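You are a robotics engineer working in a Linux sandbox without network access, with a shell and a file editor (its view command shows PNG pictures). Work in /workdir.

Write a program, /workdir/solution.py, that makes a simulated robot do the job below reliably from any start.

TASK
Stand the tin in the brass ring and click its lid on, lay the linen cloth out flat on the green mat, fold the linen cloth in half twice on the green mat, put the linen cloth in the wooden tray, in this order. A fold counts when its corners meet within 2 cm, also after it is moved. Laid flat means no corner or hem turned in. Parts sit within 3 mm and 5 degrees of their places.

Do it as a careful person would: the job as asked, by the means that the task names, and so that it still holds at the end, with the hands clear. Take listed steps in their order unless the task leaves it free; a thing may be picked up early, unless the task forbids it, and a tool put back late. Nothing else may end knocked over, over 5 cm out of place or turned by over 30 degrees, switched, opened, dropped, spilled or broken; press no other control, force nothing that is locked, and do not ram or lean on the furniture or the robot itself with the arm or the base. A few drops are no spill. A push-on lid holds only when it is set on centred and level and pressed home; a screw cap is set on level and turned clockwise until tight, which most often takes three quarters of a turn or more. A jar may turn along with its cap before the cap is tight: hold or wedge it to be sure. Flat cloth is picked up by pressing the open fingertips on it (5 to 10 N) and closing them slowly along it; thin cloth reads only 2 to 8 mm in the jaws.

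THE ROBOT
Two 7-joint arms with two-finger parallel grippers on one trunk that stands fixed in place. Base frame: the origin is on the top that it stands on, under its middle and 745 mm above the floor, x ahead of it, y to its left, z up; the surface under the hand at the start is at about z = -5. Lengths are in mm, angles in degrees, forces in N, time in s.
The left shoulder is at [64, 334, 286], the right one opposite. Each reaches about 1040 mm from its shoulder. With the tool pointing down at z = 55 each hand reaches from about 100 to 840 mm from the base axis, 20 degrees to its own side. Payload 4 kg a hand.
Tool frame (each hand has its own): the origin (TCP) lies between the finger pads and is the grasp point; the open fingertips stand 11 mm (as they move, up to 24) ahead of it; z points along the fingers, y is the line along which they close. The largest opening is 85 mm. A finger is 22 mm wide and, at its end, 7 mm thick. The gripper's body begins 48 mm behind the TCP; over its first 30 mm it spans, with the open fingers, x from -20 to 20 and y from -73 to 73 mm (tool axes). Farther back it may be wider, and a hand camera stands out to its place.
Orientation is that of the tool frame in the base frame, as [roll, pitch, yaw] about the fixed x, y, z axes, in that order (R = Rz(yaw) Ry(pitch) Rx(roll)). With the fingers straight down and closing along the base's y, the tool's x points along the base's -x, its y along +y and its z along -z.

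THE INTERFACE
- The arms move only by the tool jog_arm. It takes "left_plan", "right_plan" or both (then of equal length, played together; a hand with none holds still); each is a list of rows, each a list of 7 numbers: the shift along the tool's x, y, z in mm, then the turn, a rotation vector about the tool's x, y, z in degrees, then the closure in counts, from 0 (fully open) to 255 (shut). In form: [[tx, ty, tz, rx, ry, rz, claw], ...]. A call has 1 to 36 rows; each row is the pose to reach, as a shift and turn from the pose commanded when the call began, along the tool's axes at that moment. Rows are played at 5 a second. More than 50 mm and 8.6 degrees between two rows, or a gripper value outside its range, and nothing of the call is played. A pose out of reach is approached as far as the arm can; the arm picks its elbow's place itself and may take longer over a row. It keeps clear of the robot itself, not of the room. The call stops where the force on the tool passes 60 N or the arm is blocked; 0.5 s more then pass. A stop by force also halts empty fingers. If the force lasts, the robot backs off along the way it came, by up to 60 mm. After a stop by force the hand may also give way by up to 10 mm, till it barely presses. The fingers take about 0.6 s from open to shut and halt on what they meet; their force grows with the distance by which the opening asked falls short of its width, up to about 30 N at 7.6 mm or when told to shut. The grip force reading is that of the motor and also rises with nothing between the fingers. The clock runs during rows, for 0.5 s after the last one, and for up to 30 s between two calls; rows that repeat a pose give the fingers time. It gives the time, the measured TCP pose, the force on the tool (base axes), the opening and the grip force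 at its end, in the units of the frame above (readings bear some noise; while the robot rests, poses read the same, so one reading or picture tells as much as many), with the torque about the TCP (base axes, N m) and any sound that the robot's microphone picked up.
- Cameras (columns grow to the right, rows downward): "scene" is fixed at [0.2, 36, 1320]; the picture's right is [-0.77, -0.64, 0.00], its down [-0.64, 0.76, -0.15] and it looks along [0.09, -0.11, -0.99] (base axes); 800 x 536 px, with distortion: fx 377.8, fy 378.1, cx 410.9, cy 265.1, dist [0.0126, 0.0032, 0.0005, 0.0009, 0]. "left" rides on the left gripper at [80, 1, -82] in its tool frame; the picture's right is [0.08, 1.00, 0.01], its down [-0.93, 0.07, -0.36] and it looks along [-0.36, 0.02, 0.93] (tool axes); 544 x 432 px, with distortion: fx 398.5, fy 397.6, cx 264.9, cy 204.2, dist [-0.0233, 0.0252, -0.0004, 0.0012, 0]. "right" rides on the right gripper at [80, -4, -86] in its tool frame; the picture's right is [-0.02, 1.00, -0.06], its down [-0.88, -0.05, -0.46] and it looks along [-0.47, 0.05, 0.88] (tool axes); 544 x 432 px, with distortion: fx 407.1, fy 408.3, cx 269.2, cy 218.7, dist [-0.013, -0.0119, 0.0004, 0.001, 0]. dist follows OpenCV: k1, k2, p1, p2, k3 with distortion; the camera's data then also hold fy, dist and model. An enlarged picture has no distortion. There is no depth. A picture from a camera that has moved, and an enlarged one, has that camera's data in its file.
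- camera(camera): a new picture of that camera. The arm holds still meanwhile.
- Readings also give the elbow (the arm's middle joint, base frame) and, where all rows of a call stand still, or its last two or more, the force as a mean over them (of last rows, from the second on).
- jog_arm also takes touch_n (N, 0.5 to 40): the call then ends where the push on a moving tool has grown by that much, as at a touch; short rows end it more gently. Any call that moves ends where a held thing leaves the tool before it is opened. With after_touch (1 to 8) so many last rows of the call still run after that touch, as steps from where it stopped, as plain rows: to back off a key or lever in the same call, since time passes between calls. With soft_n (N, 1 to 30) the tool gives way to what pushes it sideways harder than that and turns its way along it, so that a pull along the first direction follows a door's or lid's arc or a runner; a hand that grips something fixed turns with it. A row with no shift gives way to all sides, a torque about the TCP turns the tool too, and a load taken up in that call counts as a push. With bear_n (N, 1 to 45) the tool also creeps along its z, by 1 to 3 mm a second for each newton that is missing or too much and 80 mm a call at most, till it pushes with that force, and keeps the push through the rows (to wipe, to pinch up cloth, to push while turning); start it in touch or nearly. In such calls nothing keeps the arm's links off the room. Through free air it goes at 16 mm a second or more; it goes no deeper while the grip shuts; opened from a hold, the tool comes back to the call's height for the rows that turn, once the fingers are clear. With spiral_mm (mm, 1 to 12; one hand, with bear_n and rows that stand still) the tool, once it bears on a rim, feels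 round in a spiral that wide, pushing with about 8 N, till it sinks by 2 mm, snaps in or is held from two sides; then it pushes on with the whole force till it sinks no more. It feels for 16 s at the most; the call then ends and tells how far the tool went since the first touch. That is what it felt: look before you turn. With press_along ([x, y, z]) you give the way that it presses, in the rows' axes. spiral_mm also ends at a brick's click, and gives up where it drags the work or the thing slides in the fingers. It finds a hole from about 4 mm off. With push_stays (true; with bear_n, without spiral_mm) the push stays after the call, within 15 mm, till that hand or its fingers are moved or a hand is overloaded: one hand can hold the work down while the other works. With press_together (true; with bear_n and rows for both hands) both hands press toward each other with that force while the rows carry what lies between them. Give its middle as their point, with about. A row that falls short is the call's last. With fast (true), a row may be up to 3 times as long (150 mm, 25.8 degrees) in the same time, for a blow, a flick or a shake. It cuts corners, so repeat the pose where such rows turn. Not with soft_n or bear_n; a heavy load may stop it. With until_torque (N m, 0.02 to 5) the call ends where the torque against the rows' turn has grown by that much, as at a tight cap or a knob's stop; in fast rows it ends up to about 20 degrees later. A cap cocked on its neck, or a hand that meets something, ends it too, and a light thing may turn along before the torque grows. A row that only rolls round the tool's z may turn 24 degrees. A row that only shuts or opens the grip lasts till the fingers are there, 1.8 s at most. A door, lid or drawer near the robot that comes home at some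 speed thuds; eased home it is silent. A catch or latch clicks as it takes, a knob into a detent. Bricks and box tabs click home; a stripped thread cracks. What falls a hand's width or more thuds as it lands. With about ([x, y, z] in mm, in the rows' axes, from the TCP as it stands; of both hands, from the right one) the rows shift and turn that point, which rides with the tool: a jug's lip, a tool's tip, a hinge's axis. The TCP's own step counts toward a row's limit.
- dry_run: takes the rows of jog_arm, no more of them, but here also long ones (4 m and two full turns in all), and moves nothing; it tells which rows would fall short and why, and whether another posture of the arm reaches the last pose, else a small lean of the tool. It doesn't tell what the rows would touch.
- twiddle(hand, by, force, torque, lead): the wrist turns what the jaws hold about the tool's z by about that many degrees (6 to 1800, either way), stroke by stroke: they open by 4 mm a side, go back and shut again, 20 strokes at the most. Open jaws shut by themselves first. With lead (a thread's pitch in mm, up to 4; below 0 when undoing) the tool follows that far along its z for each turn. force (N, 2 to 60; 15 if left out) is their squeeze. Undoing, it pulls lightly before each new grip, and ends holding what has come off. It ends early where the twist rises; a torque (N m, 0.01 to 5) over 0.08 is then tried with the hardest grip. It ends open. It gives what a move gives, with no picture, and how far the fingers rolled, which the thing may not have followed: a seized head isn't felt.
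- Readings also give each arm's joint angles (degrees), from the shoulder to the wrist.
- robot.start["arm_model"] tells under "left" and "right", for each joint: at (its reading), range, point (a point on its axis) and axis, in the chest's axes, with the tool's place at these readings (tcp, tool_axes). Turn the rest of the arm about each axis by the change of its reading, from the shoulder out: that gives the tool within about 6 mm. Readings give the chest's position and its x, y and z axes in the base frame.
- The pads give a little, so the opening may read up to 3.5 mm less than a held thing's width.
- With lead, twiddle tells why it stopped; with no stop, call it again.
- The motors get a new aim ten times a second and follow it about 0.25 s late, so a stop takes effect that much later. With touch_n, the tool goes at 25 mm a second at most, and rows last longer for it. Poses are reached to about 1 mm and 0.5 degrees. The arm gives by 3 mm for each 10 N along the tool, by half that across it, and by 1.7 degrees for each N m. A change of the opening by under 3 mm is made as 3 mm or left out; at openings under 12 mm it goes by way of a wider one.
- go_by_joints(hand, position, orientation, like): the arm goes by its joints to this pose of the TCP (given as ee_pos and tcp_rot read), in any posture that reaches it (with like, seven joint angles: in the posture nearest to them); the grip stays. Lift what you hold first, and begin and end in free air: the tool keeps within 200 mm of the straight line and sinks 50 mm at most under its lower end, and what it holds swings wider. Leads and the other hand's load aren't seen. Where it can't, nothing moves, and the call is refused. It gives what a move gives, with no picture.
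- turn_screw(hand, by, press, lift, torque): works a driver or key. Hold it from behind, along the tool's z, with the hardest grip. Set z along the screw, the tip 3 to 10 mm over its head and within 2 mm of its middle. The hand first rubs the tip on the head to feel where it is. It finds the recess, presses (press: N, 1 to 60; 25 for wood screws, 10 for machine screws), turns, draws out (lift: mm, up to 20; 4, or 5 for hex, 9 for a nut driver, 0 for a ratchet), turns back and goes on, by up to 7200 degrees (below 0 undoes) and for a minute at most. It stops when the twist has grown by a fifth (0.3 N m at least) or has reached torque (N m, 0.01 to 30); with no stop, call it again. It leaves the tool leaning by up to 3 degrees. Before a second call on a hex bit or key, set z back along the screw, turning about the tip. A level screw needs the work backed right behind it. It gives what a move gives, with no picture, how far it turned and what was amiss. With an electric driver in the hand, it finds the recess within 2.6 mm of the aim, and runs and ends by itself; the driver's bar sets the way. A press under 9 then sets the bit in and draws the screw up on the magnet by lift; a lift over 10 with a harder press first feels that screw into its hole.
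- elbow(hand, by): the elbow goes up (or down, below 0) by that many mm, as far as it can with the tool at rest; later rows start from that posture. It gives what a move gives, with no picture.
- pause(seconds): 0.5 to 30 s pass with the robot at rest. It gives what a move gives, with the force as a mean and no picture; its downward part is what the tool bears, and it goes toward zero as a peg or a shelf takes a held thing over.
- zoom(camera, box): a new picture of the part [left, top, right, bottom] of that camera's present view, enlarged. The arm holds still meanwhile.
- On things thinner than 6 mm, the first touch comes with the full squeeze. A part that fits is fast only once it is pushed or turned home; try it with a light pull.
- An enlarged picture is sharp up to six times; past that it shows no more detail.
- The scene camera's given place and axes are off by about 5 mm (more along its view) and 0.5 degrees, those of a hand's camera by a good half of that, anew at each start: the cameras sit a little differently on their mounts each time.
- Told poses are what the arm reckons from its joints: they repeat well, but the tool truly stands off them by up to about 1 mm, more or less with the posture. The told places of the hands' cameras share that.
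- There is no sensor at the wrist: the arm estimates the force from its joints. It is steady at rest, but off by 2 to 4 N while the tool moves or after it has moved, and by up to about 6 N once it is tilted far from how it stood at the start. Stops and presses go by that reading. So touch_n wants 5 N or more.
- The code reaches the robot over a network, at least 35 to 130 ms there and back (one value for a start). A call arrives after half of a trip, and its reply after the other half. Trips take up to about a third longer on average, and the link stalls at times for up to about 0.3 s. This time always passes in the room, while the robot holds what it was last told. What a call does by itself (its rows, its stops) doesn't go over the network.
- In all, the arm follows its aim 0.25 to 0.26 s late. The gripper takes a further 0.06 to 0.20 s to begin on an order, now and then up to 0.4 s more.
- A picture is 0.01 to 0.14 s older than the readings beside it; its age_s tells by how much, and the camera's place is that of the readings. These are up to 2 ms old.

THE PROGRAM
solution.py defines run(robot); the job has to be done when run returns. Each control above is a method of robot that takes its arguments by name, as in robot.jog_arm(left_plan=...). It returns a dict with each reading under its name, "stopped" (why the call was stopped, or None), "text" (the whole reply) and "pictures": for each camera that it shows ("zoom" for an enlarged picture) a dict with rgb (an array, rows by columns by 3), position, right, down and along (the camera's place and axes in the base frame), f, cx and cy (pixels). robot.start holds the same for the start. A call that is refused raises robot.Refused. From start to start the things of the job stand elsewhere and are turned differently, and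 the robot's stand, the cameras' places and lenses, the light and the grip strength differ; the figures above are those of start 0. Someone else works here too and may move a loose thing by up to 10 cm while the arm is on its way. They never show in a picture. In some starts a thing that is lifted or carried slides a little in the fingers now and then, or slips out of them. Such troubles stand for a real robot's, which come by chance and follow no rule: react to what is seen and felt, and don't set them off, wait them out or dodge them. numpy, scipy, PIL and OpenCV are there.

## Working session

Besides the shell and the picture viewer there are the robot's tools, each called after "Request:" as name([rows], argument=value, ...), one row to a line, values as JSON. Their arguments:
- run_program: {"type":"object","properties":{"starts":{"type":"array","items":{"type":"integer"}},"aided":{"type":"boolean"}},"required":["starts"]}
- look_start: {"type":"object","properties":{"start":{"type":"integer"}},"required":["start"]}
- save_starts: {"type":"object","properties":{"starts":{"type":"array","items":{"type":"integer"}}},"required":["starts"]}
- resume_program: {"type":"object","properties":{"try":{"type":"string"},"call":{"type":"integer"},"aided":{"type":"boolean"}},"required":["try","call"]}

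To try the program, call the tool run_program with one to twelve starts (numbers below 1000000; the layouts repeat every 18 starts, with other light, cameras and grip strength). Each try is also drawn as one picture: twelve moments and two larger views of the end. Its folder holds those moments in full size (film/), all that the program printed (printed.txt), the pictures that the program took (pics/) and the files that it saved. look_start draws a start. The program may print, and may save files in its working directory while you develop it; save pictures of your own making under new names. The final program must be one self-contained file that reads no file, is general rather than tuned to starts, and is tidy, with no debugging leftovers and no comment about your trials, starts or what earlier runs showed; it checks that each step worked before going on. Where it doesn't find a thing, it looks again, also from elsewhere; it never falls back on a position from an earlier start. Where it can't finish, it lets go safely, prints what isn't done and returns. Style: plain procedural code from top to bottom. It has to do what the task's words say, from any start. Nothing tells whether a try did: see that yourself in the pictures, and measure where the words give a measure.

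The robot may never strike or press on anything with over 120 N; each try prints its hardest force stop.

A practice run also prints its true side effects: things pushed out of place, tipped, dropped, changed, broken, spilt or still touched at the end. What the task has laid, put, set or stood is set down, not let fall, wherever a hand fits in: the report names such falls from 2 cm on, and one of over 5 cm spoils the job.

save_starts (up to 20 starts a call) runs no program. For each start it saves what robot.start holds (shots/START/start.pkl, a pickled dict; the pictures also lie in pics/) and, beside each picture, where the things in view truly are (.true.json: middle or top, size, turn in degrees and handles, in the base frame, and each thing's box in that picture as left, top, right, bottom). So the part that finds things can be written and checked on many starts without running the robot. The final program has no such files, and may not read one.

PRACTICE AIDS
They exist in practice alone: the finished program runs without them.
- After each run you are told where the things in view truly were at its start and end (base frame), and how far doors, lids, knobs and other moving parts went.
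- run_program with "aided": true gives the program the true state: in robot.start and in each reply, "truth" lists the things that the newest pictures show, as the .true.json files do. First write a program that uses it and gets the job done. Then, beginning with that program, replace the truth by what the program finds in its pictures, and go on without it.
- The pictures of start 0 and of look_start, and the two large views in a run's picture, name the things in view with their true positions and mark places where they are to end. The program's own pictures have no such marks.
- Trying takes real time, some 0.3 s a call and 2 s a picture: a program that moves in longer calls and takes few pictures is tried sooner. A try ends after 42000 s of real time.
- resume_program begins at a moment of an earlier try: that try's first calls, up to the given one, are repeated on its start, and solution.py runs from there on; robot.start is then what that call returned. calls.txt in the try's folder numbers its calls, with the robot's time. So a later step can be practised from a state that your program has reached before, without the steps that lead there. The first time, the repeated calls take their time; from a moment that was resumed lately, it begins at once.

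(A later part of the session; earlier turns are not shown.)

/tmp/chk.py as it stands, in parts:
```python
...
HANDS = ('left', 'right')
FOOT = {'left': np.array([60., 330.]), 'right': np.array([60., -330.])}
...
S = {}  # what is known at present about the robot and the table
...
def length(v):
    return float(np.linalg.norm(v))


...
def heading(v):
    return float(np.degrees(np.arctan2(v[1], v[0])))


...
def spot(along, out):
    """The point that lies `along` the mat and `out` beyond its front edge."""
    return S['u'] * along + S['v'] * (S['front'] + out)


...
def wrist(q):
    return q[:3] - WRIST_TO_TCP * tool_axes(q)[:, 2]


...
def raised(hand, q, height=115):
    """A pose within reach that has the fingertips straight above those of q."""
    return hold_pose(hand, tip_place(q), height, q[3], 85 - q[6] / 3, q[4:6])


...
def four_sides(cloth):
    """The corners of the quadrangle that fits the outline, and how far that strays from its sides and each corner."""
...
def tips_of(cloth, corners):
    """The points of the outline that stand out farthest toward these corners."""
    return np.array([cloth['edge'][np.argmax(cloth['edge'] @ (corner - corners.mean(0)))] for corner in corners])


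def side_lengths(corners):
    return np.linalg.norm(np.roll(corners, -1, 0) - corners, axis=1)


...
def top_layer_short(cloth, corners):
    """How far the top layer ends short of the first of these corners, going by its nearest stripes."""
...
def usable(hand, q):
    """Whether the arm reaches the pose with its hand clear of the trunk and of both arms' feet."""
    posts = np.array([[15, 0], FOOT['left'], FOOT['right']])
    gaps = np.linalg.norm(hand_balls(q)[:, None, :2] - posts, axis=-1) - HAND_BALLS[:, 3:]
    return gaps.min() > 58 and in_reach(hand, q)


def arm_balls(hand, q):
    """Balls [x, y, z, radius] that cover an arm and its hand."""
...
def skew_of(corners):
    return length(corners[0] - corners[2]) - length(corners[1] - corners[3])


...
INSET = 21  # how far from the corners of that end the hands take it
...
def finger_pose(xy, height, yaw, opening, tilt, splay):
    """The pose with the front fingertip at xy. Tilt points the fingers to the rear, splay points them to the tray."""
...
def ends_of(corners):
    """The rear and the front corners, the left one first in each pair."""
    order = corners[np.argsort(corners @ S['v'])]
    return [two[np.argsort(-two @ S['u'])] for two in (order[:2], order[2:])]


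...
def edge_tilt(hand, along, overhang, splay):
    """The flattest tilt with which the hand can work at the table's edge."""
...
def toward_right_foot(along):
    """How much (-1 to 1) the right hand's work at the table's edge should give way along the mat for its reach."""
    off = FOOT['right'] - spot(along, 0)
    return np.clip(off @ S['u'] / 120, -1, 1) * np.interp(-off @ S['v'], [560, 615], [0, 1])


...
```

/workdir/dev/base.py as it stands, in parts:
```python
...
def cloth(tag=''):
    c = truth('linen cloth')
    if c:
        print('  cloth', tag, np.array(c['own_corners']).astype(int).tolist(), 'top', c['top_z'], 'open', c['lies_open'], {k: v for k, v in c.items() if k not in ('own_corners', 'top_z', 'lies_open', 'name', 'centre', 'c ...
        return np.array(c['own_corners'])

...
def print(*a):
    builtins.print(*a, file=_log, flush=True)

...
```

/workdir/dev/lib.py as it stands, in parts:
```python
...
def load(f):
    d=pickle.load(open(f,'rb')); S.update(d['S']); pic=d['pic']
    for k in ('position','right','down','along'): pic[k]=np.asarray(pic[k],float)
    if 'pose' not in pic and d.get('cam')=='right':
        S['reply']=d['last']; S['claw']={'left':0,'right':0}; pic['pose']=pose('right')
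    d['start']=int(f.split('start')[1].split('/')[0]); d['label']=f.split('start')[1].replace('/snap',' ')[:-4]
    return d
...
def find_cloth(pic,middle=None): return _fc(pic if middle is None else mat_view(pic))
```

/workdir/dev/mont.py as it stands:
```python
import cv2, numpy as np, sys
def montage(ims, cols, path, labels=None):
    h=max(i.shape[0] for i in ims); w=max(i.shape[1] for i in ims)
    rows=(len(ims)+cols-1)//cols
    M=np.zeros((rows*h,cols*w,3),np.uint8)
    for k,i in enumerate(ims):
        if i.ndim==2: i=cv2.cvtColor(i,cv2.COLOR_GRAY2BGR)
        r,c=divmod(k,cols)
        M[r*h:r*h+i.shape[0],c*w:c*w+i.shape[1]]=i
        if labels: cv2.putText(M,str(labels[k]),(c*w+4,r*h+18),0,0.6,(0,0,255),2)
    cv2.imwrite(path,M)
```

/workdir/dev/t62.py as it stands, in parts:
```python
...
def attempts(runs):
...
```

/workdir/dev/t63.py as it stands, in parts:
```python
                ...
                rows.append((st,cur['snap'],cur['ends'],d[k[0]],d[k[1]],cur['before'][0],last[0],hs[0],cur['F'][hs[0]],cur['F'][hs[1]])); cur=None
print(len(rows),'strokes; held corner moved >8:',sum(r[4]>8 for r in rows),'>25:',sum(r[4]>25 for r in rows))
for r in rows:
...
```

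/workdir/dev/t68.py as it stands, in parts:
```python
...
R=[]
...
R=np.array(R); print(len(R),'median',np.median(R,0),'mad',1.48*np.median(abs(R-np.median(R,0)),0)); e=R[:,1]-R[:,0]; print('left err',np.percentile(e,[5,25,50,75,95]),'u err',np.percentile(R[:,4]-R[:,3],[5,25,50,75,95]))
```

```bash
cd /workdir/dev; cat > t85.py <<'E'
from t62 import *
A=[]
for a in attempts(['063','078','079','087','090','100','101','104']):
    s=a['stages']
    if len(s)>1 and s[1]['G']<36:
        P=s[0]['P']; o=np.argsort(P[:,1]); R,F=o[:2],o[2:]; P0=a['flat'][1]
        if a['flat'][0]<.9: continue
        F=F[np.argsort(P0[F,1])]; R=R[np.argsort(-P0[R,1])]; I=np.r_[R,F]
        T=s[-1]['P'][I,2]-6 if 'tray' in a and len(s)>a['tray'] else np.full(4,np.nan)
        A.append([a['st'],*P0[I,2],*P[I,2],*s[1]['P'][I,2],*T,s[1]['G']])
A=np.array(A); np.set_printoptions(linewidth=150,suppress=True)
print('median',np.nanmedian(A,0)); print('p90',np.nanpercentile(A,90,0).round())
print(A[np.argsort(-A[:,12])[:22]]); print('corr flat z - top z',np.corrcoef(A[:,4],A[:,12])[0,1],np.corrcoef(A[:,7],A[:,12])[0,1],np.corrcoef(A[:,11],A[:,12])[0,1])
E
python3 t85.py
```

```text
median [206.   1.   2.   1.   1.   1.   4.   1.  -4.   1.   2.   6.   9.   1.   2.   4.   7.  17.]
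p90 [263.  10.   8.   7.   6.   5.  11.   9.   3.   3.   8.  13.  16.   3.   7.  11.  13.  26.]
[[ 228.    1.    0.   12.   11.    0.    0.   12.   -2.    0.    1.    3.   25.    0.    3.    4.   20.   28.]
 [ 182.    1.    1.    5.   16.    1.    1.   -2.   -8.    1.    1.    6.   24.    1.    1.    7.   22.   24.]
 [ 198.    0.    2.    6.    7.    4.    8.    7.   -8.    2.    6.   18.   21.    4.   10.   14.   17.   25.]
 [ 209.    0.    2.    3.   11.    1.    1.    2.  -15.    2.    4.    7.   21.    2.    3.    4.   16.   25.]
 [ 170.   24.    2.    1.    2.    1.    6.   -4.   -2.    1.    2.   18.   20.   nan   nan   nan   nan   23.]
 [ 188.    1.    2.    1.    8.    4.    7.   -1.  -12.    5.    5.    8.   18.    5.    5.    7.   14.   18.]
 [ 172.    8.    1.    9.    2.    1.    1.    9.   -6.    1.    1.    4.   18.   nan   nan   nan   nan   26.]
 [ 244.    1.    5.    1.    2.    9.   11.   11.    7.    7.   13.   12.   17.   nan   nan   nan   nan   18.]
 [ 239.    6.    2.    4.    5.    0.    5.    8.    3.    0.    3.   18.   16.   nan   nan   nan   nan   27.]
 [1003.    3.    1.   14.    1.    5.    7.   18.    3.    1.    4.    1.   16.   nan   nan   nan   nan   26.]
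 [ 232.    6.    7.    3.    1.    7.   10.    0.   -3.    3.    4.   10.   16.    4.    5.   11.   12.   17.]
 [ 260.    2.    6.    0.    2.    0.    8.    2.   -8.    0.    8.   12.   16.   nan   nan   nan   nan   17.]
 [ 170.    3.    7.    6.    1.    1.   17.    6.    3.    1.    8.   15.   16.   nan   nan   nan   nan   21.]
 [ 257.    0.    0.    6.    0.    3.    4.    3.   -1.    0.    2.   13.   15.   nan   nan   nan   nan   18.]
 [ 239.    0.    6.    5.    1.   16.   19.    4.   -5.    4.   11.   13.   15.   nan   nan   nan   nan   29.]
 [ 186.    4.    5.    0.    2.    0.    3.   -4.   -5.    1.    8.   15.   14.    2.   10.   11.   13.   24.]
 [ 236.   10.    1.    1.    3.    1.    1.   -2.   -3.    1.    1.    8.   14.    1.    2.    3.   13.   16.]
 [ 266.    1.   10.    3.    6.    6.   12.    8.   -2.    4.    7.    8.   14.   nan   nan   nan   nan   13.]
 [ 262.    1.   16.    1.    8.    6.   20.   -2.  -13.    2.   14.   16.   14.   nan   nan   nan   nan   27.]
 [ 238.    0.    3.    0.    5.    2.    3.    2.   -7.    1.    5.   12.   14.    3.    7.   11.   14.   19.]
 [ 249.    5.    1.    1.    1.    1.    4.    1.   -3.    1.    2.   13.   13.    1.    2.   13.    9.   16.]
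 [ 151.    0.    3.    0.   11.    5.    6.   -4.  -15.    4.    5.    6.   13.    3.    5.    8.   12.   13.]]
corr flat z - top z 0.5856246136229908 0.21346925463424604 0.5843309800139662
```

```bash
cd /workdir/dev; cat > t86.py <<'E'
from lib import *
os.environ['QUIET']='1'
D=[x for x in pickle.load(open('f4.pkl','rb')) if x['kind']=='f2']
for x in D:
    base=f"/workdir/runs/{x['run']}_start{x['st']}/snap%02d.pkl"; F={}
    d=load(base%x['flatsnap']); cloth=find_cloth(d['pic'],0); c,w,b=four_sides(cloth); t=tips_of(cloth,c)
    P=np.array([t for t in d['last']['truth'] if t['name']=='linen cloth'][0]['own_corners'])
    u,v=S['u'],S['v']
    for n,dd in (('fl',u+v),('fr',v-u),('rl',u-v),('rr',-u-v)): F['z'+n]=P[np.argmax(P[:,:2]@dd),2]-S['z0']
    F.update(area=cloth['mask'].sum()/1000,slack=338-side_lengths(t).min(),w0=w,b0=b.max(),skew0=abs(skew_of(t)))
    d=load(base%x['f1snap']); cloth=find_cloth(d['pic'],0); c,w,b=four_sides(cloth); rear,front=ends_of(c); t1=tips_of(cloth,c)[np.argmax(c@(u-v))]
    F.update(w1=w,b1=b.max(),e1r=length(rear[0]-rear[1])-S['side']/2,e1f=length(front[0]-front[1])-S['side']/2,b1r=b[np.argmax(c@(u-v))])
    F['short1']=top_layer_short(cloth,np.roll(c,-np.argmax(c@(u-v)),0))
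    d=load(base%x['snap']); cloth=find_cloth(d['pic'],0); c,w,b=four_sides(cloth); r2,f2=ends_of(c); t2=tips_of(cloth,c)[np.argmax(c@(u-v))]
    h=S['side']/2
    F.update(over=(rear[0]-r2[0])@v,overtip=(t1-t2)@v,overu=(r2[0]-rear[0])@u,overtipu=(t2-t1)@u,w2=w,b2=b.max(),b2o=b[np.argmax(c@(u-v))],eL=length(r2[0]-f2[0])-h,eR=length(r2[1]-f2[1])-h,eB=length(r2[0]-r2[1])-h,eF=length(f2[0]-f2[1])-h,
       short=x['short'],area2=cloth['mask'].sum()/h/h*100,so=x['so'],tipmove=length(t2-t1))
    F['emax']=x['ex'].max(); F['eopen']=max(F['eL'],F['eB']); F['o']=max(-x['ex'].min()-2,x['ex'].max(),x['w']+2,x['b'].max()+1)
    F['diag']=length(t2-f2[1])-h*2**.5
    if x['rows'] is not None:
        r,e=x['rows'],x['ends']; F['new']=np.hypot(max(np.median(e)-1,e[:2].mean(),e[0]-2),max(r[0]-np.clip(x['ms'][0],16,22),0))
    else: F['new']=29
    x['F']=F; del x['img']
pickle.dump(D,open('f5.pkl','wb'))
E
python3 t86.py; cat > t87.py <<'E'
import pickle,numpy as np
D=[d for d in pickle.load(open('f5.pkl','rb')) if d['so']>.65 and d['F']['o']<13 and d['short']<20]
y=np.minimum([d['g3'] for d in D],28); names=list(D[0]['F']); X={n:np.array([d['F'][n] for d in D]) for n in names}
for n in names: X[n]=np.clip(X[n],*np.percentile(X[n],[2,98]))
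for n in ('over','overtip','overu','eL','eB'): X[n+'+']=np.maximum(X[n],np.median(X[n]))
print(len(y),y.std().round(1),{n:round(np.corrcoef(X[n],y)[0,1],2).item() for n in X})
def loo(ns):
    A=np.c_[np.ones(len(y)),np.array([X[n] for n in ns]).T]; H=A@np.linalg.pinv(A); r=(y-H@y)/(1-np.diag(H)); return np.sqrt((r**2).mean()),np.linalg.pinv(A)@y,y-r
ch=[]
for _ in range(8):
    n=min((n for n in X if n not in ch),key=lambda n:loo(ch+[n])[0]); ch.append(n); e,w,p=loo(ch); print(ch,round(e,2),w.round(2))
    if len(ch) in(4,6): print(' '.join('%.0f:%d%s'%(p[i],round(D[i]['g3']),'*' if D[i]['gt']>20 else '') for i in np.argsort(p)))
E
python3 t87.py
```

```text
107 5.8 {'zfl': 0.24, 'zfr': 0.2, 'zrl': 0.14, 'zrr': 0.07, 'area': 0.1, 'slack': -0.13, 'w0': -0.14, 'b0': 0.04, 'skew0': -0.13, 'w1': 0.04, 'b1': 0.14, 'e1r': 0.14, 'e1f': 0.08, 'b1r': 0.0, 'short1': 0.32, 'over': 0.32, 'overtip': 0.33, 'overu': 0.08, 'overtipu': 0.03, 'w2': 0.35, 'b2': 0.37, 'b2o': -0.05, 'eL': 0.4, 'eR': 0.25, 'eB': 0.15, 'eF': 0.31, 'short': 0.34, 'area2': 0.47, 'so': -0.13, 'tipmove': 0.34, 'emax': 0.39, 'eopen': 0.37, 'o': 0.42, 'diag': 0.42, 'new': 0.31, 'over+': 0.27, 'overtip+': 0.28, 'overu+': 0.18, 'eL+': 0.29, 'eB+': 0.14}
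['area2'] 5.2 [-106.63    1.2 ]
['area2', 'short1'] 5.0 [-99.8    1.12   0.59]
['area2', 'short1', 'short'] 4.87 [-87.56   0.98   0.57   0.29]
['area2', 'short1', 'short', 'zfl'] 4.77 [-77.71   0.88   0.56   0.32   0.44]
10:6 11:10 11:11 12:9 12:19 12:24 12:12 12:13 12:18 13:17* 13:14 13:9 13:13 13:10 13:7 13:11 13:11 13:12 13:22* 13:9 13:6 13:12 13:13 14:14 14:9 14:10 14:15 14:15 14:13 14:17 14:14 14:22* 14:8 14:10 14:11 15:12 15:16 15:12 15:13 15:9 15:7 15:11 16:16 16:15 16:24 16:20 16:15 16:17 16:17 16:19 16:10 16:38 16:14 16:17 17:24* 17:17 17:26 17:16 17:32* 17:15 17:13 17:19 17:27 17:16 17:12 17:14* 17:20 18:42* 18:18 18:19 18:16 18:19 18:18 18:16 19:28 19:17 19:24 19:13 19:13 19:30 19:19 20:17 20:14 20:15 20:28 20:14 20:22 21:20 21:18 21:23* 21:25* 21:13 21:26 22:22 22:21 22:16 22:18 22:28* 22:20 23:27 23:17 23:21 24:25 24:18 24:23 25:19 27:26
['area2', 'short1', 'short', 'zfl', 'w2'] 4.63 [-55.17   0.62   0.55   0.31   0.56   0.86]
['area2', 'short1', 'short', 'zfl', 'w2', 'so'] 4.55 [-49.78   0.66   0.53   0.31   0.62   0.8   -8.65]
9:6 10:9 10:10 11:11 11:10 11:15 12:18 12:11 12:7 12:13 12:12 12:19 13:12 13:9 13:6 13:10 13:14 13:12 13:18 13:9 13:15 13:13 13:9 13:12 14:14* 14:14 14:9 14:10 14:11 14:12 14:11 14:7 14:17 14:11 15:22* 15:18 15:13 15:24 15:16 15:17* 15:17 15:22* 15:8 15:24 15:10 15:14 15:16 15:17 16:15 16:15 16:19 16:13 16:12 16:26 16:42* 16:16 16:13 16:13 16:16 17:17 17:19 17:20 18:17 18:20 18:16 18:15 18:24* 18:15 19:14 19:32* 19:24 19:38 19:27 19:16 19:23* 19:17 19:18 19:14 19:19 19:13 19:30 19:28 19:16 19:22 20:19 20:17 20:18 21:22 21:14 21:19 21:28 21:25* 22:13 22:17 22:18 22:13 23:21 23:28* 23:26 23:20 24:27 24:20 24:21 25:25 27:26 27:23 28:19
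['area2', 'short1', 'short', 'zfl', 'w2', 'so', 'zfr'] 4.48 [-50.99   0.66   0.41   0.34   0.68   0.72  -8.54   0.29]
['area2', 'short1', 'short', 'zfl', 'w2', 'so', 'zfr', 'e1r'] 4.46 [-51.04   0.67   0.35   0.35   0.7    0.75  -8.17   0.26   0.25]
```

```bash
cd /workdir/dev; cat > t88.py <<'E'
import os; os.environ['QUIET']='1'
from lib import *
import re
ims=[];labs=[]
for run in ('104_start1002','104_start263','104_start264','104_start265','104_start268','100_start228','087_start209','079_start182'):
    fs=sorted(glob.glob(f'/workdir/runs/{run}/pics/*_left.png'),key=lambda f:int(os.path.basename(f).split('_')[0]))
    for f in fs[-3:-1]:
        ims.append(cv2.imread(f)[60:,90:454]); labs.append(run[9:]+' '+os.path.basename(f)[:4])
montage(ims,4,'/workdir/out/m1.png',labs)
E
python3 t88.py
```

```text
(no output)
```

View /workdir/out/m1.png

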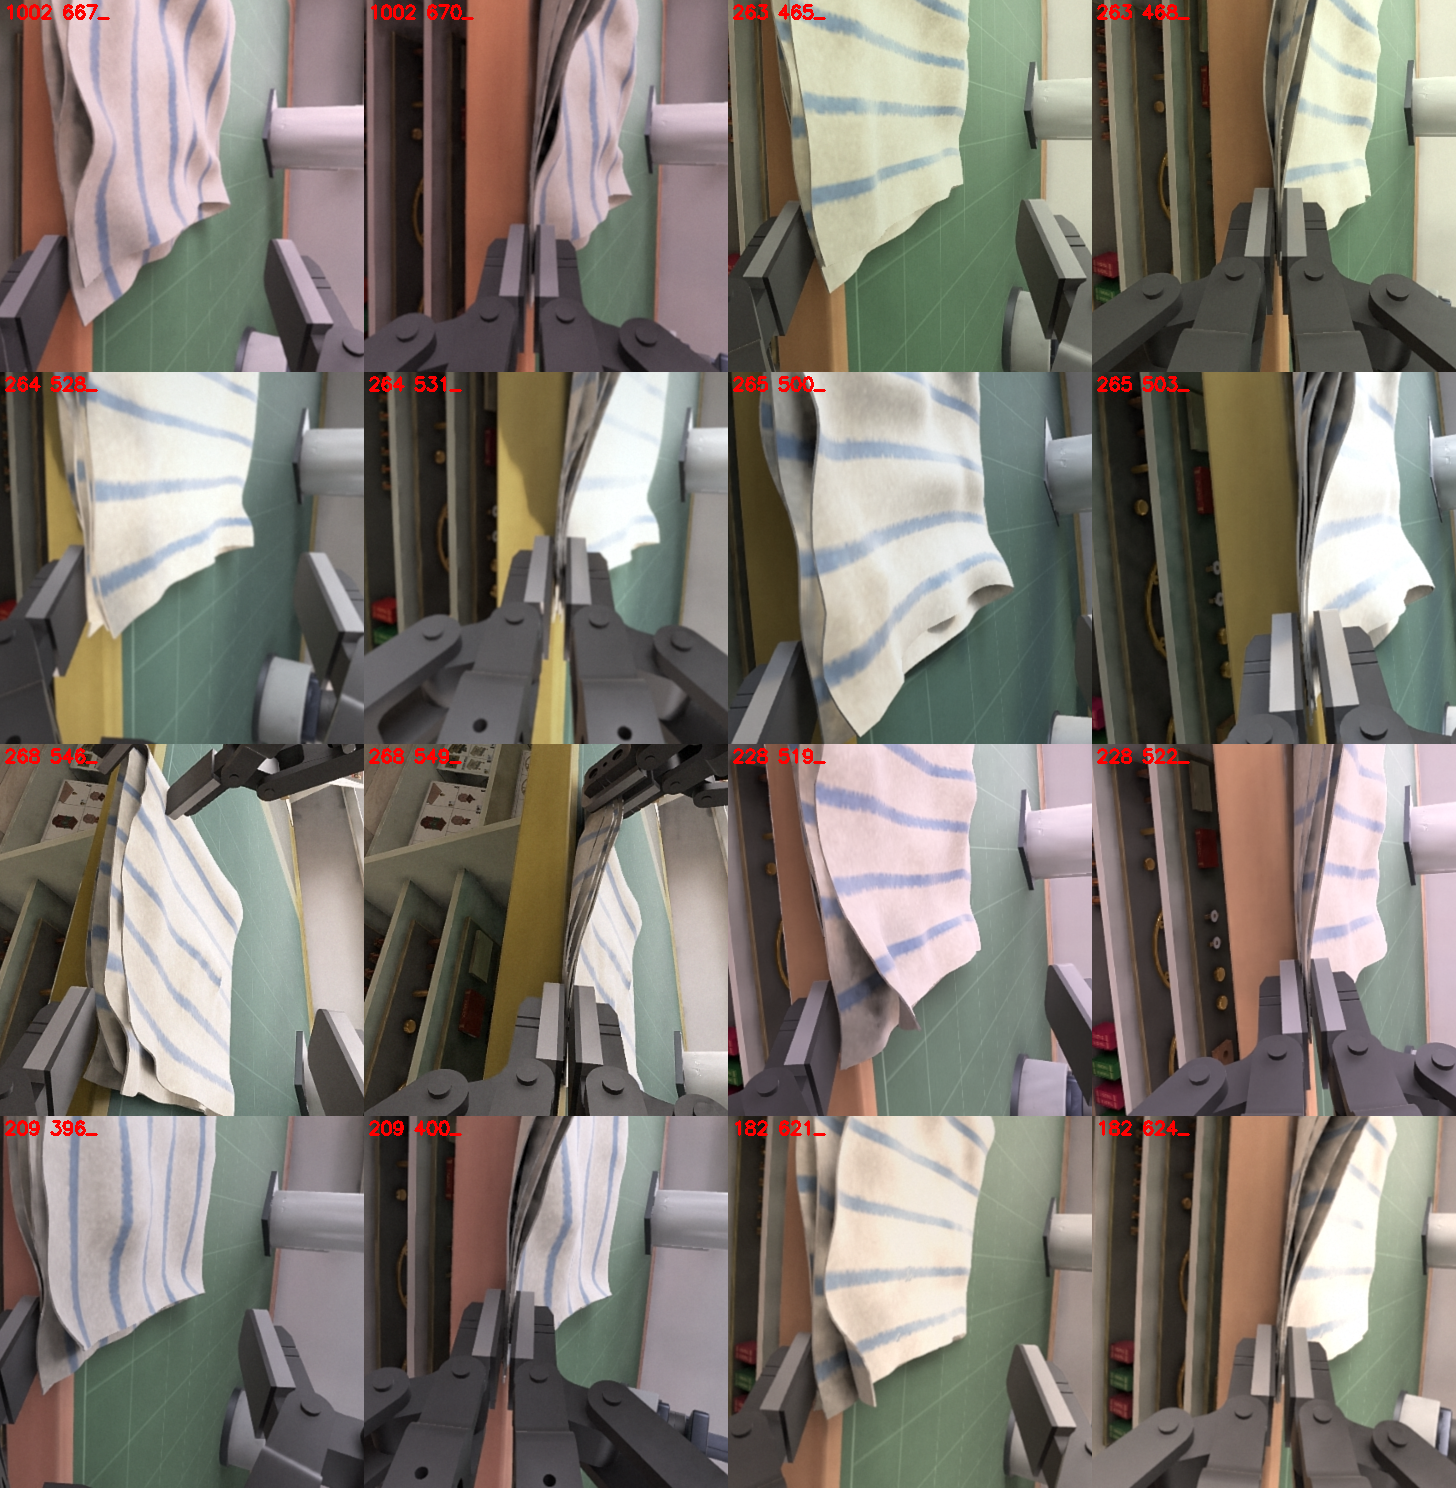

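```bash
cd /workdir; cmp solution.py dev/solution_102.py && echo same; diff -r src src_104 && echo srcsame; cat dev/ed.py; cat dev/t72.py
```

```text
same
srcsame
def sub(f, a, b, n=1):
    f='/workdir/src/'+f+'.py'; s=open(f).read(); assert s.count(a)>=1, (f,a); open(f,'w').write(s.replace(a,b,n))

def between(f,a,b,new):
    f='/workdir/src/'+f+'.py'; s=open(f).read(); i=s.index(a); j=s.index(b,i) if b else len(s); open(f,'w').write(s[:i]+new+s[j:])
from lib import *
import re
from collections import Counter
os.environ['QUIET']='1'
tot=Counter(); bad=Counter(); geo={}
for r in ('087','090','100','101'):
  for f in sorted(glob.glob(f'/workdir/runs/{r}_start*/log.txt')):
    st=int(f.split('start')[1].split('/')[0]); L=open(f).read().split('\n'); lay=st%18
    if lay not in geo and any(l.startswith('WORK') for l in L):
        load(sorted(glob.glob(os.path.dirname(f)+'/snap*.pkl'))[-1])
        geo[lay]=(st,r,uv(FOOT['left']),uv(FOOT['right']),uv(np.array([15,0.])))
    for l,n in zip(L,L[1:]):
        if l.startswith('smooth'):
            a,b=[np.array(eval(x)) for x in re.findall(r'\[.*?\]',l)]
            nm=('F' if a[1]>-180 else 'B')+('L' if a[0]>0 else 'R')+('u' if abs(a-b)[0]>abs(a-b)[1] else 'v')
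            tot[lay,nm]+=1; bad[lay,nm]+=n.startswith('NOTE unreach')
for lay in sorted(geo): print(lay,*geo[lay],' '.join(f'{nm}:{bad[l,nm]}/{t}' for (l,nm),t in sorted(tot.items()) if l==lay and bad[l,nm]))
```

```bash
cd /workdir; for s in 1000 1001 1002 1003; do echo $s $(ls runs/102_start$s/pics | grep png | sort -n | tail -3 | tr '\n' ' ') $(ls runs/102_start$s/pics/*.png | wc -l); ls -la --time-style=full-iso runs/102_start$s/pics/$(ls runs/102_start$s/pics | grep png | sort -n | tail -1) | cut -c24-70;  ls -la --time-style=full-iso runs/102_start$s/pics/$(ls runs/102_start$s/pics | grep png | sort -n | head -1) | cut -c24-70; ls runs/102_start$s; done; diff src_102/e_cloth.py src/e_cloth.py | grep -A12 -B3 'stroke_out\|298' | cut -c1-150 | head -50; cd dev; cat > t89.py <<'E'
from t62 import *
from collections import defaultdict
n=defaultdict(int); G=defaultdict(list)
for a in attempts(['063','078','079','087','090','100','101','104']):
    n[a['run'],a['st']]+=1
    if len(a['stages'])>1: G[min(n[a['run'],a['st']],3)].append((a['stages'][1]['G'],a['flat'][0]))
for k in sorted(G): g=np.array(G[k]); print(k,len(g),np.median(g,0),np.mean(g[:,0]<=20).round(2))
E
python3 t89.py
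```

```text
1000 1125_right.png 1141_right.png 1143_right.png 108
t 354780 1970-01-01 00:00:00.000000000 +0000 ru
t 364246 1970-01-01 00:00:00.000000000 +0000 ru
calls.txt
film
film.png
pics
printed.txt
solution.py
1001 1190_right.png 1207_right.png 1209_right.png 103
t 376163 1970-01-01 00:00:00.000000000 +0000 ru
t 364110 1970-01-01 00:00:00.000000000 +0000 ru
calls.txt
film
film.png
pics
printed.txt
solution.py
1002 3060_right.png 3062_right.png 3079_right.png 216
t 329000 1970-01-01 00:00:00.000000000 +0000 ru
t 306460 1970-01-01 00:00:00.000000000 +0000 ru
pics
printed.txt
solution.py
1003 3065_right.png 3079_right.png 3081_right.png 295
t 362259 1970-01-01 00:00:00.000000000 +0000 ru
t 293911 1970-01-01 00:00:00.000000000 +0000 ru
pics
printed.txt
solution.py
413c446
<     return slide(drawing(corner + along * 95, -along * (95 + beyond), .3), drawing(corner + along * 280, 0, 6))
---
>     return any(slide(stroke, drawing(corner + along * 298 + inward * aside, 0, 8.5)) for aside in (3, 70))
455a489,493
> def leeway():
>     """The checks keep a margin to what the job allows. They give it up (0 to 5 mm) as patience runs out."""
>     return np.interp(S['calls'] / PATIENCE, [.5, .85], [0, 5])
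> 
> 
463c501
<     while S['reply']['clock'] < PATIENCE:
---
>     while S['calls'] < PATIENCE:
481c519
<             if unevenness(cloth) < min(1 + nearly_flat / 12, 1.6):
1 70 [16.    0.98] 0.77
2 35 [17.    0.98] 0.66
3 18 [20.5   0.97] 0.5
```

```bash
cd /workdir/dev; cat > t90.py <<'E'
import pickle,numpy as np
D=[d for d in pickle.load(open('f5.pkl','rb')) if d['so']>.65]
bad=np.array([d['g3']>21 for d in D]); raised=np.array([d['F']['zfl']>=7 for d in D]); print(len(D),bad.sum(),raised.sum(),(bad&raised).sum())
R={'cur':lambda F:max(F['o']-7.5,F['short']-13.5),
 'area':lambda F:F['area2']+max(F['o']-10,0)*2+max(F['short']-13,0)*2,
 'a+s+w':lambda F:F['area2']+.4*F['short']+1.*F['w2']+max(F['o']-10,0)*2,
 'a+s+w+s1':lambda F:F['area2']+.4*F['short']+1.*F['w2']+.6*F['short1']+max(F['o']-10,0)*2,
 'a+s+w+s1+ov':lambda F:F['area2']+.4*F['short']+1.*F['w2']+.6*F['short1']+.25*F['over']+max(F['o']-10,0)*2,
 'eo+s+w+s1':lambda F:F['eopen']+.4*F['short']+1.*F['w2']+.6*F['short1']+max(F['o']-10,0)*2,
 'em+s+w':lambda F:F['emax']+.4*F['short']+1.*F['w2']+max(F['o']-10,0)*2,
 'o+s':lambda F:F['o']+.3*F['short'],
 'o+s+s1':lambda F:F['o']+.3*F['short']+.4*F['short1'],
}
for n,f in R.items():
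    s=np.array([f(d['F']) for d in D])[~raised]; b=bad[~raised]; o=np.argsort(s); c=np.cumsum(b[o])
    print('%-12s'%n,'auc %.3f'%np.mean(s[b][:,None]>s[~b]),[(k,int(c[k-1]),round(float(s[o[k-1]]),1)) for k in (40,50,60,66,72,80,90)])
print([(d['st'],round(d['F']['zfl']),round(d['g3'])) for d in D if d['F']['zfl']>=5])
print([(d['st'],round(d['F']['short1']),round(d['g3'])) for d in D if d['F']['short1']>=7])
E
python3 t90.py
```

```text
119 34 10 5
cur          auc 0.819 [(40, 2, -1.1), (50, 4, -0.7), (60, 5, -0.1), (66, 8, 0.5), (72, 9, 1.0), (80, 13, 2.3), (90, 18, 3.8)]
area         auc 0.760 [(40, 5, 101.7), (50, 5, 102.5), (60, 6, 103.6), (66, 8, 104.1), (72, 11, 105.0), (80, 13, 105.8), (90, 16, 111.1)]
a+s+w        auc 0.796 [(40, 3, 107.8), (50, 5, 108.6), (60, 6, 109.7), (66, 8, 110.2), (72, 10, 111.6), (80, 13, 113.0), (90, 19, 116.7)]
a+s+w+s1     auc 0.815 [(40, 2, 108.8), (50, 2, 109.3), (60, 5, 111.2), (66, 7, 111.7), (72, 9, 113.7), (80, 14, 115.0), (90, 19, 117.6)]
a+s+w+s1+ov  auc 0.817 [(40, 1, 109.7), (50, 3, 111.0), (60, 4, 111.8), (66, 6, 112.7), (72, 8, 115.0), (80, 13, 117.2), (90, 19, 120.5)]
eo+s+w+s1    auc 0.771 [(40, 3, 9.7), (50, 5, 11.0), (60, 5, 12.5), (66, 8, 13.4), (72, 9, 14.1), (80, 14, 16.6), (90, 20, 18.5)]
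em+s+w       auc 0.795 [(40, 1, 10.5), (50, 5, 11.4), (60, 7, 12.1), (66, 7, 12.7), (72, 10, 13.5), (80, 15, 15.6), (90, 18, 18.8)]
o+s          auc 0.809 [(40, 2, 8.4), (50, 2, 8.9), (60, 4, 9.5), (66, 8, 9.8), (72, 9, 10.4), (80, 14, 11.5), (90, 17, 13.1)]
o+s+s1       auc 0.825 [(40, 1, 8.9), (50, 2, 9.4), (60, 5, 10.2), (66, 6, 10.6), (72, 9, 11.8), (80, 12, 13.0), (90, 18, 14.7)]
[(151, 11, 13), (170, 7, 30), (182, 16, 24), (188, 8, 18), (192, 6, 16), (198, 7, 25), (209, 11, 25), (216, 6, 16), (218, 7, 14), (219, 5, 21), (222, 7, 13), (225, 6, 17), (228, 11, 28), (229, 13, 14), (238, 5, 19), (239, 5, 27), (262, 8, 27), (266, 6, 13)]
[(170, 8, 21), (185, 8, 23), (187, 7, 28), (198, 11, 25), (207, 8, 20), (246, 11, 23), (249, 8, 16), (250, 88, 18), (1003, 9, 26)]
```

```bash
cd /workdir/dev; cat > t91.py <<'E'
from t62 import *
for runs in (['078','079'],['087','090'],['100','101'],['104']):
  A=[]
  for a in attempts(runs):
    s=a['stages']
    if len(s)>1 and s[1]['G']<36 and a['flat'][0]>.9:
        P=s[0]['P']; o=np.argsort(P[:,1]); R,F=o[:2],o[2:]; P0=a['flat'][1]
        F=F[np.argsort(P0[F,1])]; R=R[np.argsort(-P0[R,1])]; I=np.r_[R,F]; P=P[I]; Q=s[1]['P'][I]; Q=Q-Q.mean(0)
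        A.append([*(P[1]-P[0])[:2],*(P[2]-P[3])[:2],*Q[:,0],*Q[:,1]])
  A=np.array(A); print(runs,len(A),'mean',A.mean(0).round(1).tolist(),'\n      sd',A.std(0).round(1).tolist())
E
python3 t91.py; python3 t66.py 100 101 | cut -c1-150; grep -n "3\.5\|\* 2  #\|loses" ../src_0{78,87,90}/f_fold.py ../src_10{0,1}/f_fold.py | cut -c1-140
```

```text
['078', '079'] 33 mean [5.5, 1.0, 6.0, 0.2, -3.2, 2.4, 3.6, -2.8, 2.7, 3.7, -5.3, -1.1] 
      sd [5.2, 5.3, 5.0, 4.1, 3.8, 3.3, 3.4, 4.2, 4.5, 5.7, 4.3, 5.4]
['087', '090'] 12 mean [5.2, -1.4, 9.7, 0.8, -0.7, 4.4, 2.7, -6.4, 0.5, -2.0, -1.6, 3.1] 
      sd [6.7, 7.4, 5.3, 3.7, 5.7, 3.5, 3.9, 4.3, 5.0, 3.5, 2.7, 4.4]
['100', '101'] 31 mean [5.2, 4.4, 3.3, 0.8, -2.5, 2.3, 0.9, -0.7, -2.3, 0.9, -2.9, 4.2] 
      sd [4.9, 4.8, 6.5, 4.6, 4.3, 2.7, 3.6, 4.2, 3.7, 4.0, 4.4, 4.4]
['104'] 17 mean [5.5, 3.7, 3.5, 0.5, -2.7, 1.7, 1.9, -0.9, -0.0, 1.9, -4.6, 2.8] 
      sd [6.0, 4.2, 3.4, 5.3, 2.9, 3.7, 2.9, 4.3, 4.8, 3.4, 4.3, 6.1]
239 #3 tilt ['66' '26'] rear: taken [0 1] over [-9 -20] end [-10 -20] | top: over [4 22] end [0 -10] G27
239 #4 tilt ['66' '26'] rear: taken [2 -1] over [1 -13] end [0 -22] | top: over [1 18] end [3 -10] G29
246 #3 tilt ['66' '26'] rear: taken [-2 2] over [4 -11] end [3 -15] | top: over [0 18] end [-3 -16] G23
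225 #3 tilt ['66' '26'] rear: taken [-1 0] over [1 -8] end [1 -9] | top: over [-15 30] end [-7 -6] G16
228 #1 tilt ['66' '26'] rear: taken [0 2] over [-3 -6] end [-3 -6] | top: over [0 26] end [-2 0] G28
235 #1 tilt ['66' '26'] rear: taken [0 2] over [-2 -6] end [-2 -6] | top: over [2 24] end [0 -6] G12
236 #1 tilt ['66' '26'] rear: taken [1 2] over [-1 -4] end [1 -4] | top: over [2 24] end [1 -2] G16
244 #2 tilt ['66' '26'] rear: taken [0 0] over [0 -4] end [0 -3] | top: over [4 22] end [8 10] G25
249 #1 tilt ['66' '21'] rear: taken [0 2] over [0 -4] end [-1 -4] | top: over [-4 18] end [-7 -8] G16
250 #1 tilt ['66' '26'] rear: taken [0 1] over [0 -4] end [1 -4] | top: over [2 24] end [4 2] G18
222 #1 tilt ['66' '19'] rear: taken [0 0] over [-4 -2] end [-2 -48] | top: over [-1 28] end [-15 -48] G19
238 #2 tilt ['66' '26'] rear: taken [0 0] over [0 -2] end [0 -2] | top: over [-2 26] end [0 2] G20
239 #5 tilt ['66' '26'] rear: taken [-2 6] over [-2 4] end [-2 4] | top: over [-2 26] end [2 0] G14
246 #2 tilt ['66' '26'] rear: taken [1 0] over [0 6] end [2 6] | top: over [0 22] end [0 4] G11
225 #1 tilt ['66' '26'] rear: taken [-4 9] over [-5 8] end [-4 7] | top: over [0 29] end [-2 -1] G17
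239 #1 tilt ['66' '26'] rear: taken [-12 10] over [-14 8] end [-14 8] | top: over [0 30] end [1 5] G26
242 #1 tilt ['66' '26'] rear: taken [-2 5] over [-1 10] end [0 8] | top: over [-2 28] end [0 5] G6
31 median [ 0. -1.  0. -1.  0. 24.  0.  0.] sd [ 3.4  6.2  3.6 11.5  4.7  3.9  4.9 10.3]
corr v -0.5404182050569805 [-0.51692744  0.68892766] u -0.496948822389676 [-0.8575608  -0.59480709]
../src_078/f_fold.py:129:    middle = (left + right) / 2 + way(axis + 90) * 2.3  # the half that comes to lie underneath loses a little in t
../src_087/f_fold.py:56:    if top_layer_short(cloth, corners) > 13.5 + S['leeway']:
../src_087/f_fold.py:143:    middle = (left + right) / 2 + way(axis + 90) * 3.5  # the half that comes to lie underneath loses a little in t
../src_090/f_fold.py:56:    if top_layer_short(cloth, corners) > 13.5 + S['leeway']:
../src_090/f_fold.py:143:    middle = (left + right) / 2 + way(axis + 90) * 3.5  # the half that comes to lie underneath loses a little in t
../src_100/f_fold.py:56:    if top_layer_short(cloth, corners) > 13.5 + S['leeway']:
../src_100/f_fold.py:143:    middle = (left + right) / 2 + way(axis + 90) * 3.5  # the half that comes to lie underneath loses a little in t
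../src_101/f_fold.py:56:    if top_layer_short(cloth, corners) > 13.5 + S['leeway']:
../src_101/f_fold.py:143:    middle = (left + right) / 2 + way(axis + 90) * 3.5  # the half that comes to lie underneath loses a little in t
```

```bash
cd /workdir/dev; cat > t92.py <<'E'
import glob,os,cv2,re,sys
from mont import montage
ims=[];labs=[]
for a in sys.argv[1:]:
    run,n=a.split(':'); d=f'/workdir/runs/{run}'
    fs=sorted(glob.glob(d+'/pics/*.png'),key=lambda f:int(os.path.basename(f).split('_')[0]))
    cams=''.join(os.path.basename(f).split('_')[1][0] for f in fs)
    m=list(re.finditer('rlrllrrlr',cams))[int(n)-1]
    for k in (4,7,6,8):
        f=fs[m.start()+k]; ims.append(cv2.resize(cv2.imread(f),None,fx=.67,fy=.67,interpolation=cv2.INTER_AREA)); labs.append(a[9:]+' '+os.path.basename(f)[:-4])
montage(ims,4,'/workdir/out/m1.png',labs)
E
python3 t92.py 104_start268:2 104_start253:1 104_start266:2 104_start266:3 104_start271:1
```

```text
(no output)
```

View /workdir/out/m1.png

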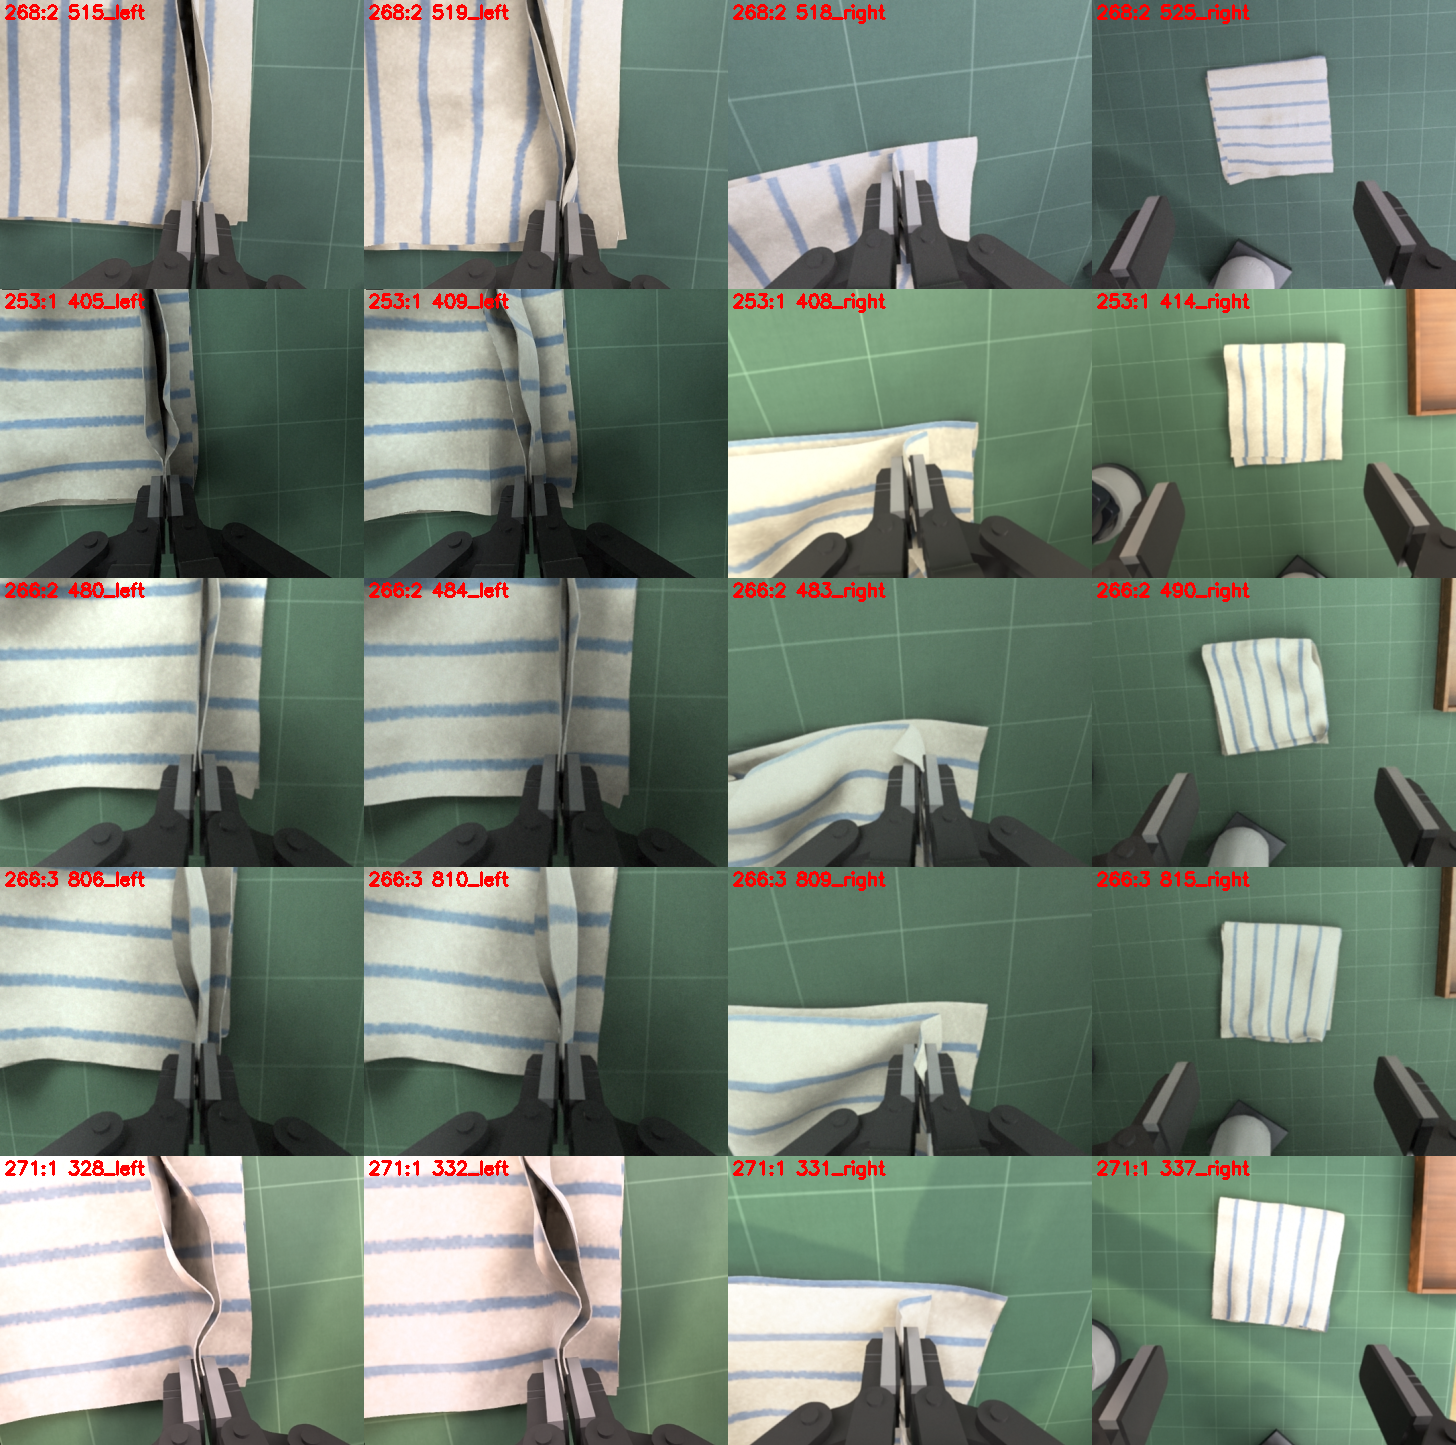

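```bash
cd /workdir/dev; cat > t93.py <<'E'
from lib import *
import re
os.environ['QUIET']='1'
geo={}
for r in ('104','101','100','090','087','079','078'):
  for f in sorted(glob.glob(f'/workdir/runs/{r}_start*/log.txt')):
    st=int(f.split('start')[1].split('/')[0]); lay=st%18
    if lay not in geo and 'FOLD1' in open(f).read():
        geo[lay]=sorted(glob.glob(os.path.dirname(f)+'/snap*.pkl'))[-1]
pickle.dump(geo,open('geo.pkl','wb'))
for lay in sorted(geo):
    load(geo[lay]); sq=heading(S['u']); along=S['work']-84+55*toward_right_foot(S['work']-35)
    give=min(toward_right_foot(along-15),0); splays={'left':14-16*give,'right':10*give}
    while splays['left']<42 and edge_tilt('left',along+145-INSET,22,splays['left'])<45: splays['left']+=1
    res={}
    for hand,a in (('left',along+152-INSET),('right',along-15+INSET)):
        xy=spot(a,-310+24-12)
        res[hand]=next((t for t in range(-30,24,2) if usable(hand,finger_pose(xy,9,sq,34,t,splays[hand]))),24)
    print(lay,res,{h:round(s) for h,s in splays.items()})
E
python3 t93.py; cat > t94.py <<'E'
exec(open('t63.py').read().split('print(len(rows)')[0])
A=np.array([[r[4],np.hypot(*r[9][1][4:6]),r[9][0][2],np.hypot(*np.subtract(r[9][1][:2],r[8][1][:2]))] for r in rows])
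for lo,hi in ((0,2),(2,10),(10,30)):
    m=(A[:,1]>=lo)&(A[:,1]<hi); print('lean',lo,m.sum(),np.percentile(A[m,0],[50,75,90]).round(1),'Fz',np.median(A[m,2]))
E
python3 t94.py 104; python3 t94.py 100 101
```

```text
0 {'left': -30, 'right': 0} {'left': 14, 'right': 0}
1 {'left': -30, 'right': 4} {'left': 14, 'right': 0}
2 {'left': -30, 'right': 2} {'left': 14, 'right': 0}
3 {'left': -30, 'right': -4} {'left': 14, 'right': 0}
4 {'left': -24, 'right': 4} {'left': 14, 'right': 0}
5 {'left': -16, 'right': 10} {'left': 14, 'right': 0}
6 {'left': -30, 'right': -2} {'left': 14, 'right': 0}
7 {'left': -28, 'right': 8} {'left': 14, 'right': 0}
8 {'left': -12, 'right': 16} {'left': 14, 'right': 0}
9 {'left': -28, 'right': 6} {'left': 14, 'right': 0}
10 {'left': -14, 'right': 24} {'left': 14, 'right': 0}
11 {'left': -24, 'right': 6} {'left': 14, 'right': 0}
12 {'left': -6, 'right': 18} {'left': 14, 'right': 0}
13 {'left': -12, 'right': 18} {'left': 14, 'right': 0}
14 {'left': -18, 'right': 8} {'left': 14, 'right': 0}
15 {'left': -30, 'right': -2} {'left': 14, 'right': 0}
16 {'left': -20, 'right': 8} {'left': 14, 'right': 0}
17 {'left': 10, 'right': -2} {'left': 39, 'right': -6}
lean 0 79 [ 3.2  7.2 10.9] Fz 14.1
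lean 2 56 [4.2 6.7 9.8] Fz 22.65
lean 10 28 [ 3.9  5.5 10.1] Fz 23.4
lean 0 183 [1.4 3.6 8.1] Fz 12.2
lean 2 84 [2.5 4.2 6.3] Fz 16.75
lean 10 4 [2.  2.4 3.1] Fz 17.15
```

```bash
cd /workdir/dev; diff -r ../src ../src_104 && echo srcsame; cat > t95.py <<'E'
from lib import *
os.environ['QUIET']='1'
geo=pickle.load(open('geo.pkl','rb'))
def gap(l,r):
    a,b=arm_balls('left',l),arm_balls('right',r); return (np.linalg.norm(a[:,None,:3]-b[:,:3],axis=-1)-a[:,3:]-b[:,3]).min()
def lines(l,r):
    L=[np.linspace(FOOT[h],wrist(q)[:2],25) for h,q in zip(HANDS,(l,r))]; return np.linalg.norm(L[0][:,None]-L[1],axis=-1).min()
P=[450,400,230,150,0,0,0]
for a,b,r in (([109.8,-146,135,130,.7,-9,0],P,[365.7,34,135,309.7,0,0,0]),([84,-99,135,123,0,0,0],P,[322,-5,135,303,0,0,0]),
  (P,[123,-249,135,218,1,-9,0],[260,-407,135,127.8,-8.4,3,0]),(P,[116,-226,137,124,7,-10,0],[409,-192,135,184,0,0,0]),(P,[161,-106,129,161,0,0,0],[386,-136,135,161,0,0,0]),
  ([190,-205,140,120,7,-12,0],P,[270,-300,140,120,-12,-7,0])):
    a,b,r=map(np.float64,(a,b,r)); print([round(gap(q,r)) for q in np.linspace(a,b,12)],round(lines(a,r)),round(lines(b,r)))
E
python3 t95.py; grep -n "jump(\|park(" ../src/[bcd]*.py | cut -c1-150
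```

```text
srcsame
[30, 55, 36, 22, -18, -51, -38, 19, 70, 120, 173, 229] 115 345
[47, 51, 30, -10, -49, -40, 12, 66, 118, 169, 221, 256] 126 376
[544, 544, 544, 509, 445, 382, 320, 260, 200, 143, 87, 27] 660 141
[466, 406, 347, 291, 234, 182, 139, 113, 109, 109, 49, -9] 575 140
[415, 368, 321, 275, 230, 186, 142, 104, 76, 57, 52, 67] 516 141
[7, 31, 78, 121, 169, 217, 268, 322, 377, 434, 492, 520] 162 632
../src/b_vision.py:46:                jump('right', q)
../src/c_tin.py:5:    park('left')
../src/c_tin.py:11:        jump('right', np.array([*FOOT['right'] + way(aside) * 460, 300, 180 + aside, 0, 0, 0]))
../src/c_tin.py:21:    jump('right', changed(q, height=150))
../src/c_tin.py:109:    jump('left', changed(q, height=135))
../src/c_tin.py:163:    jump('right', changed(down, rise=115, opening=85))
../src/c_tin.py:245:    jump('right', changed(top, rise=80))
../src/d_clothsee.py:195:    park('left')
```

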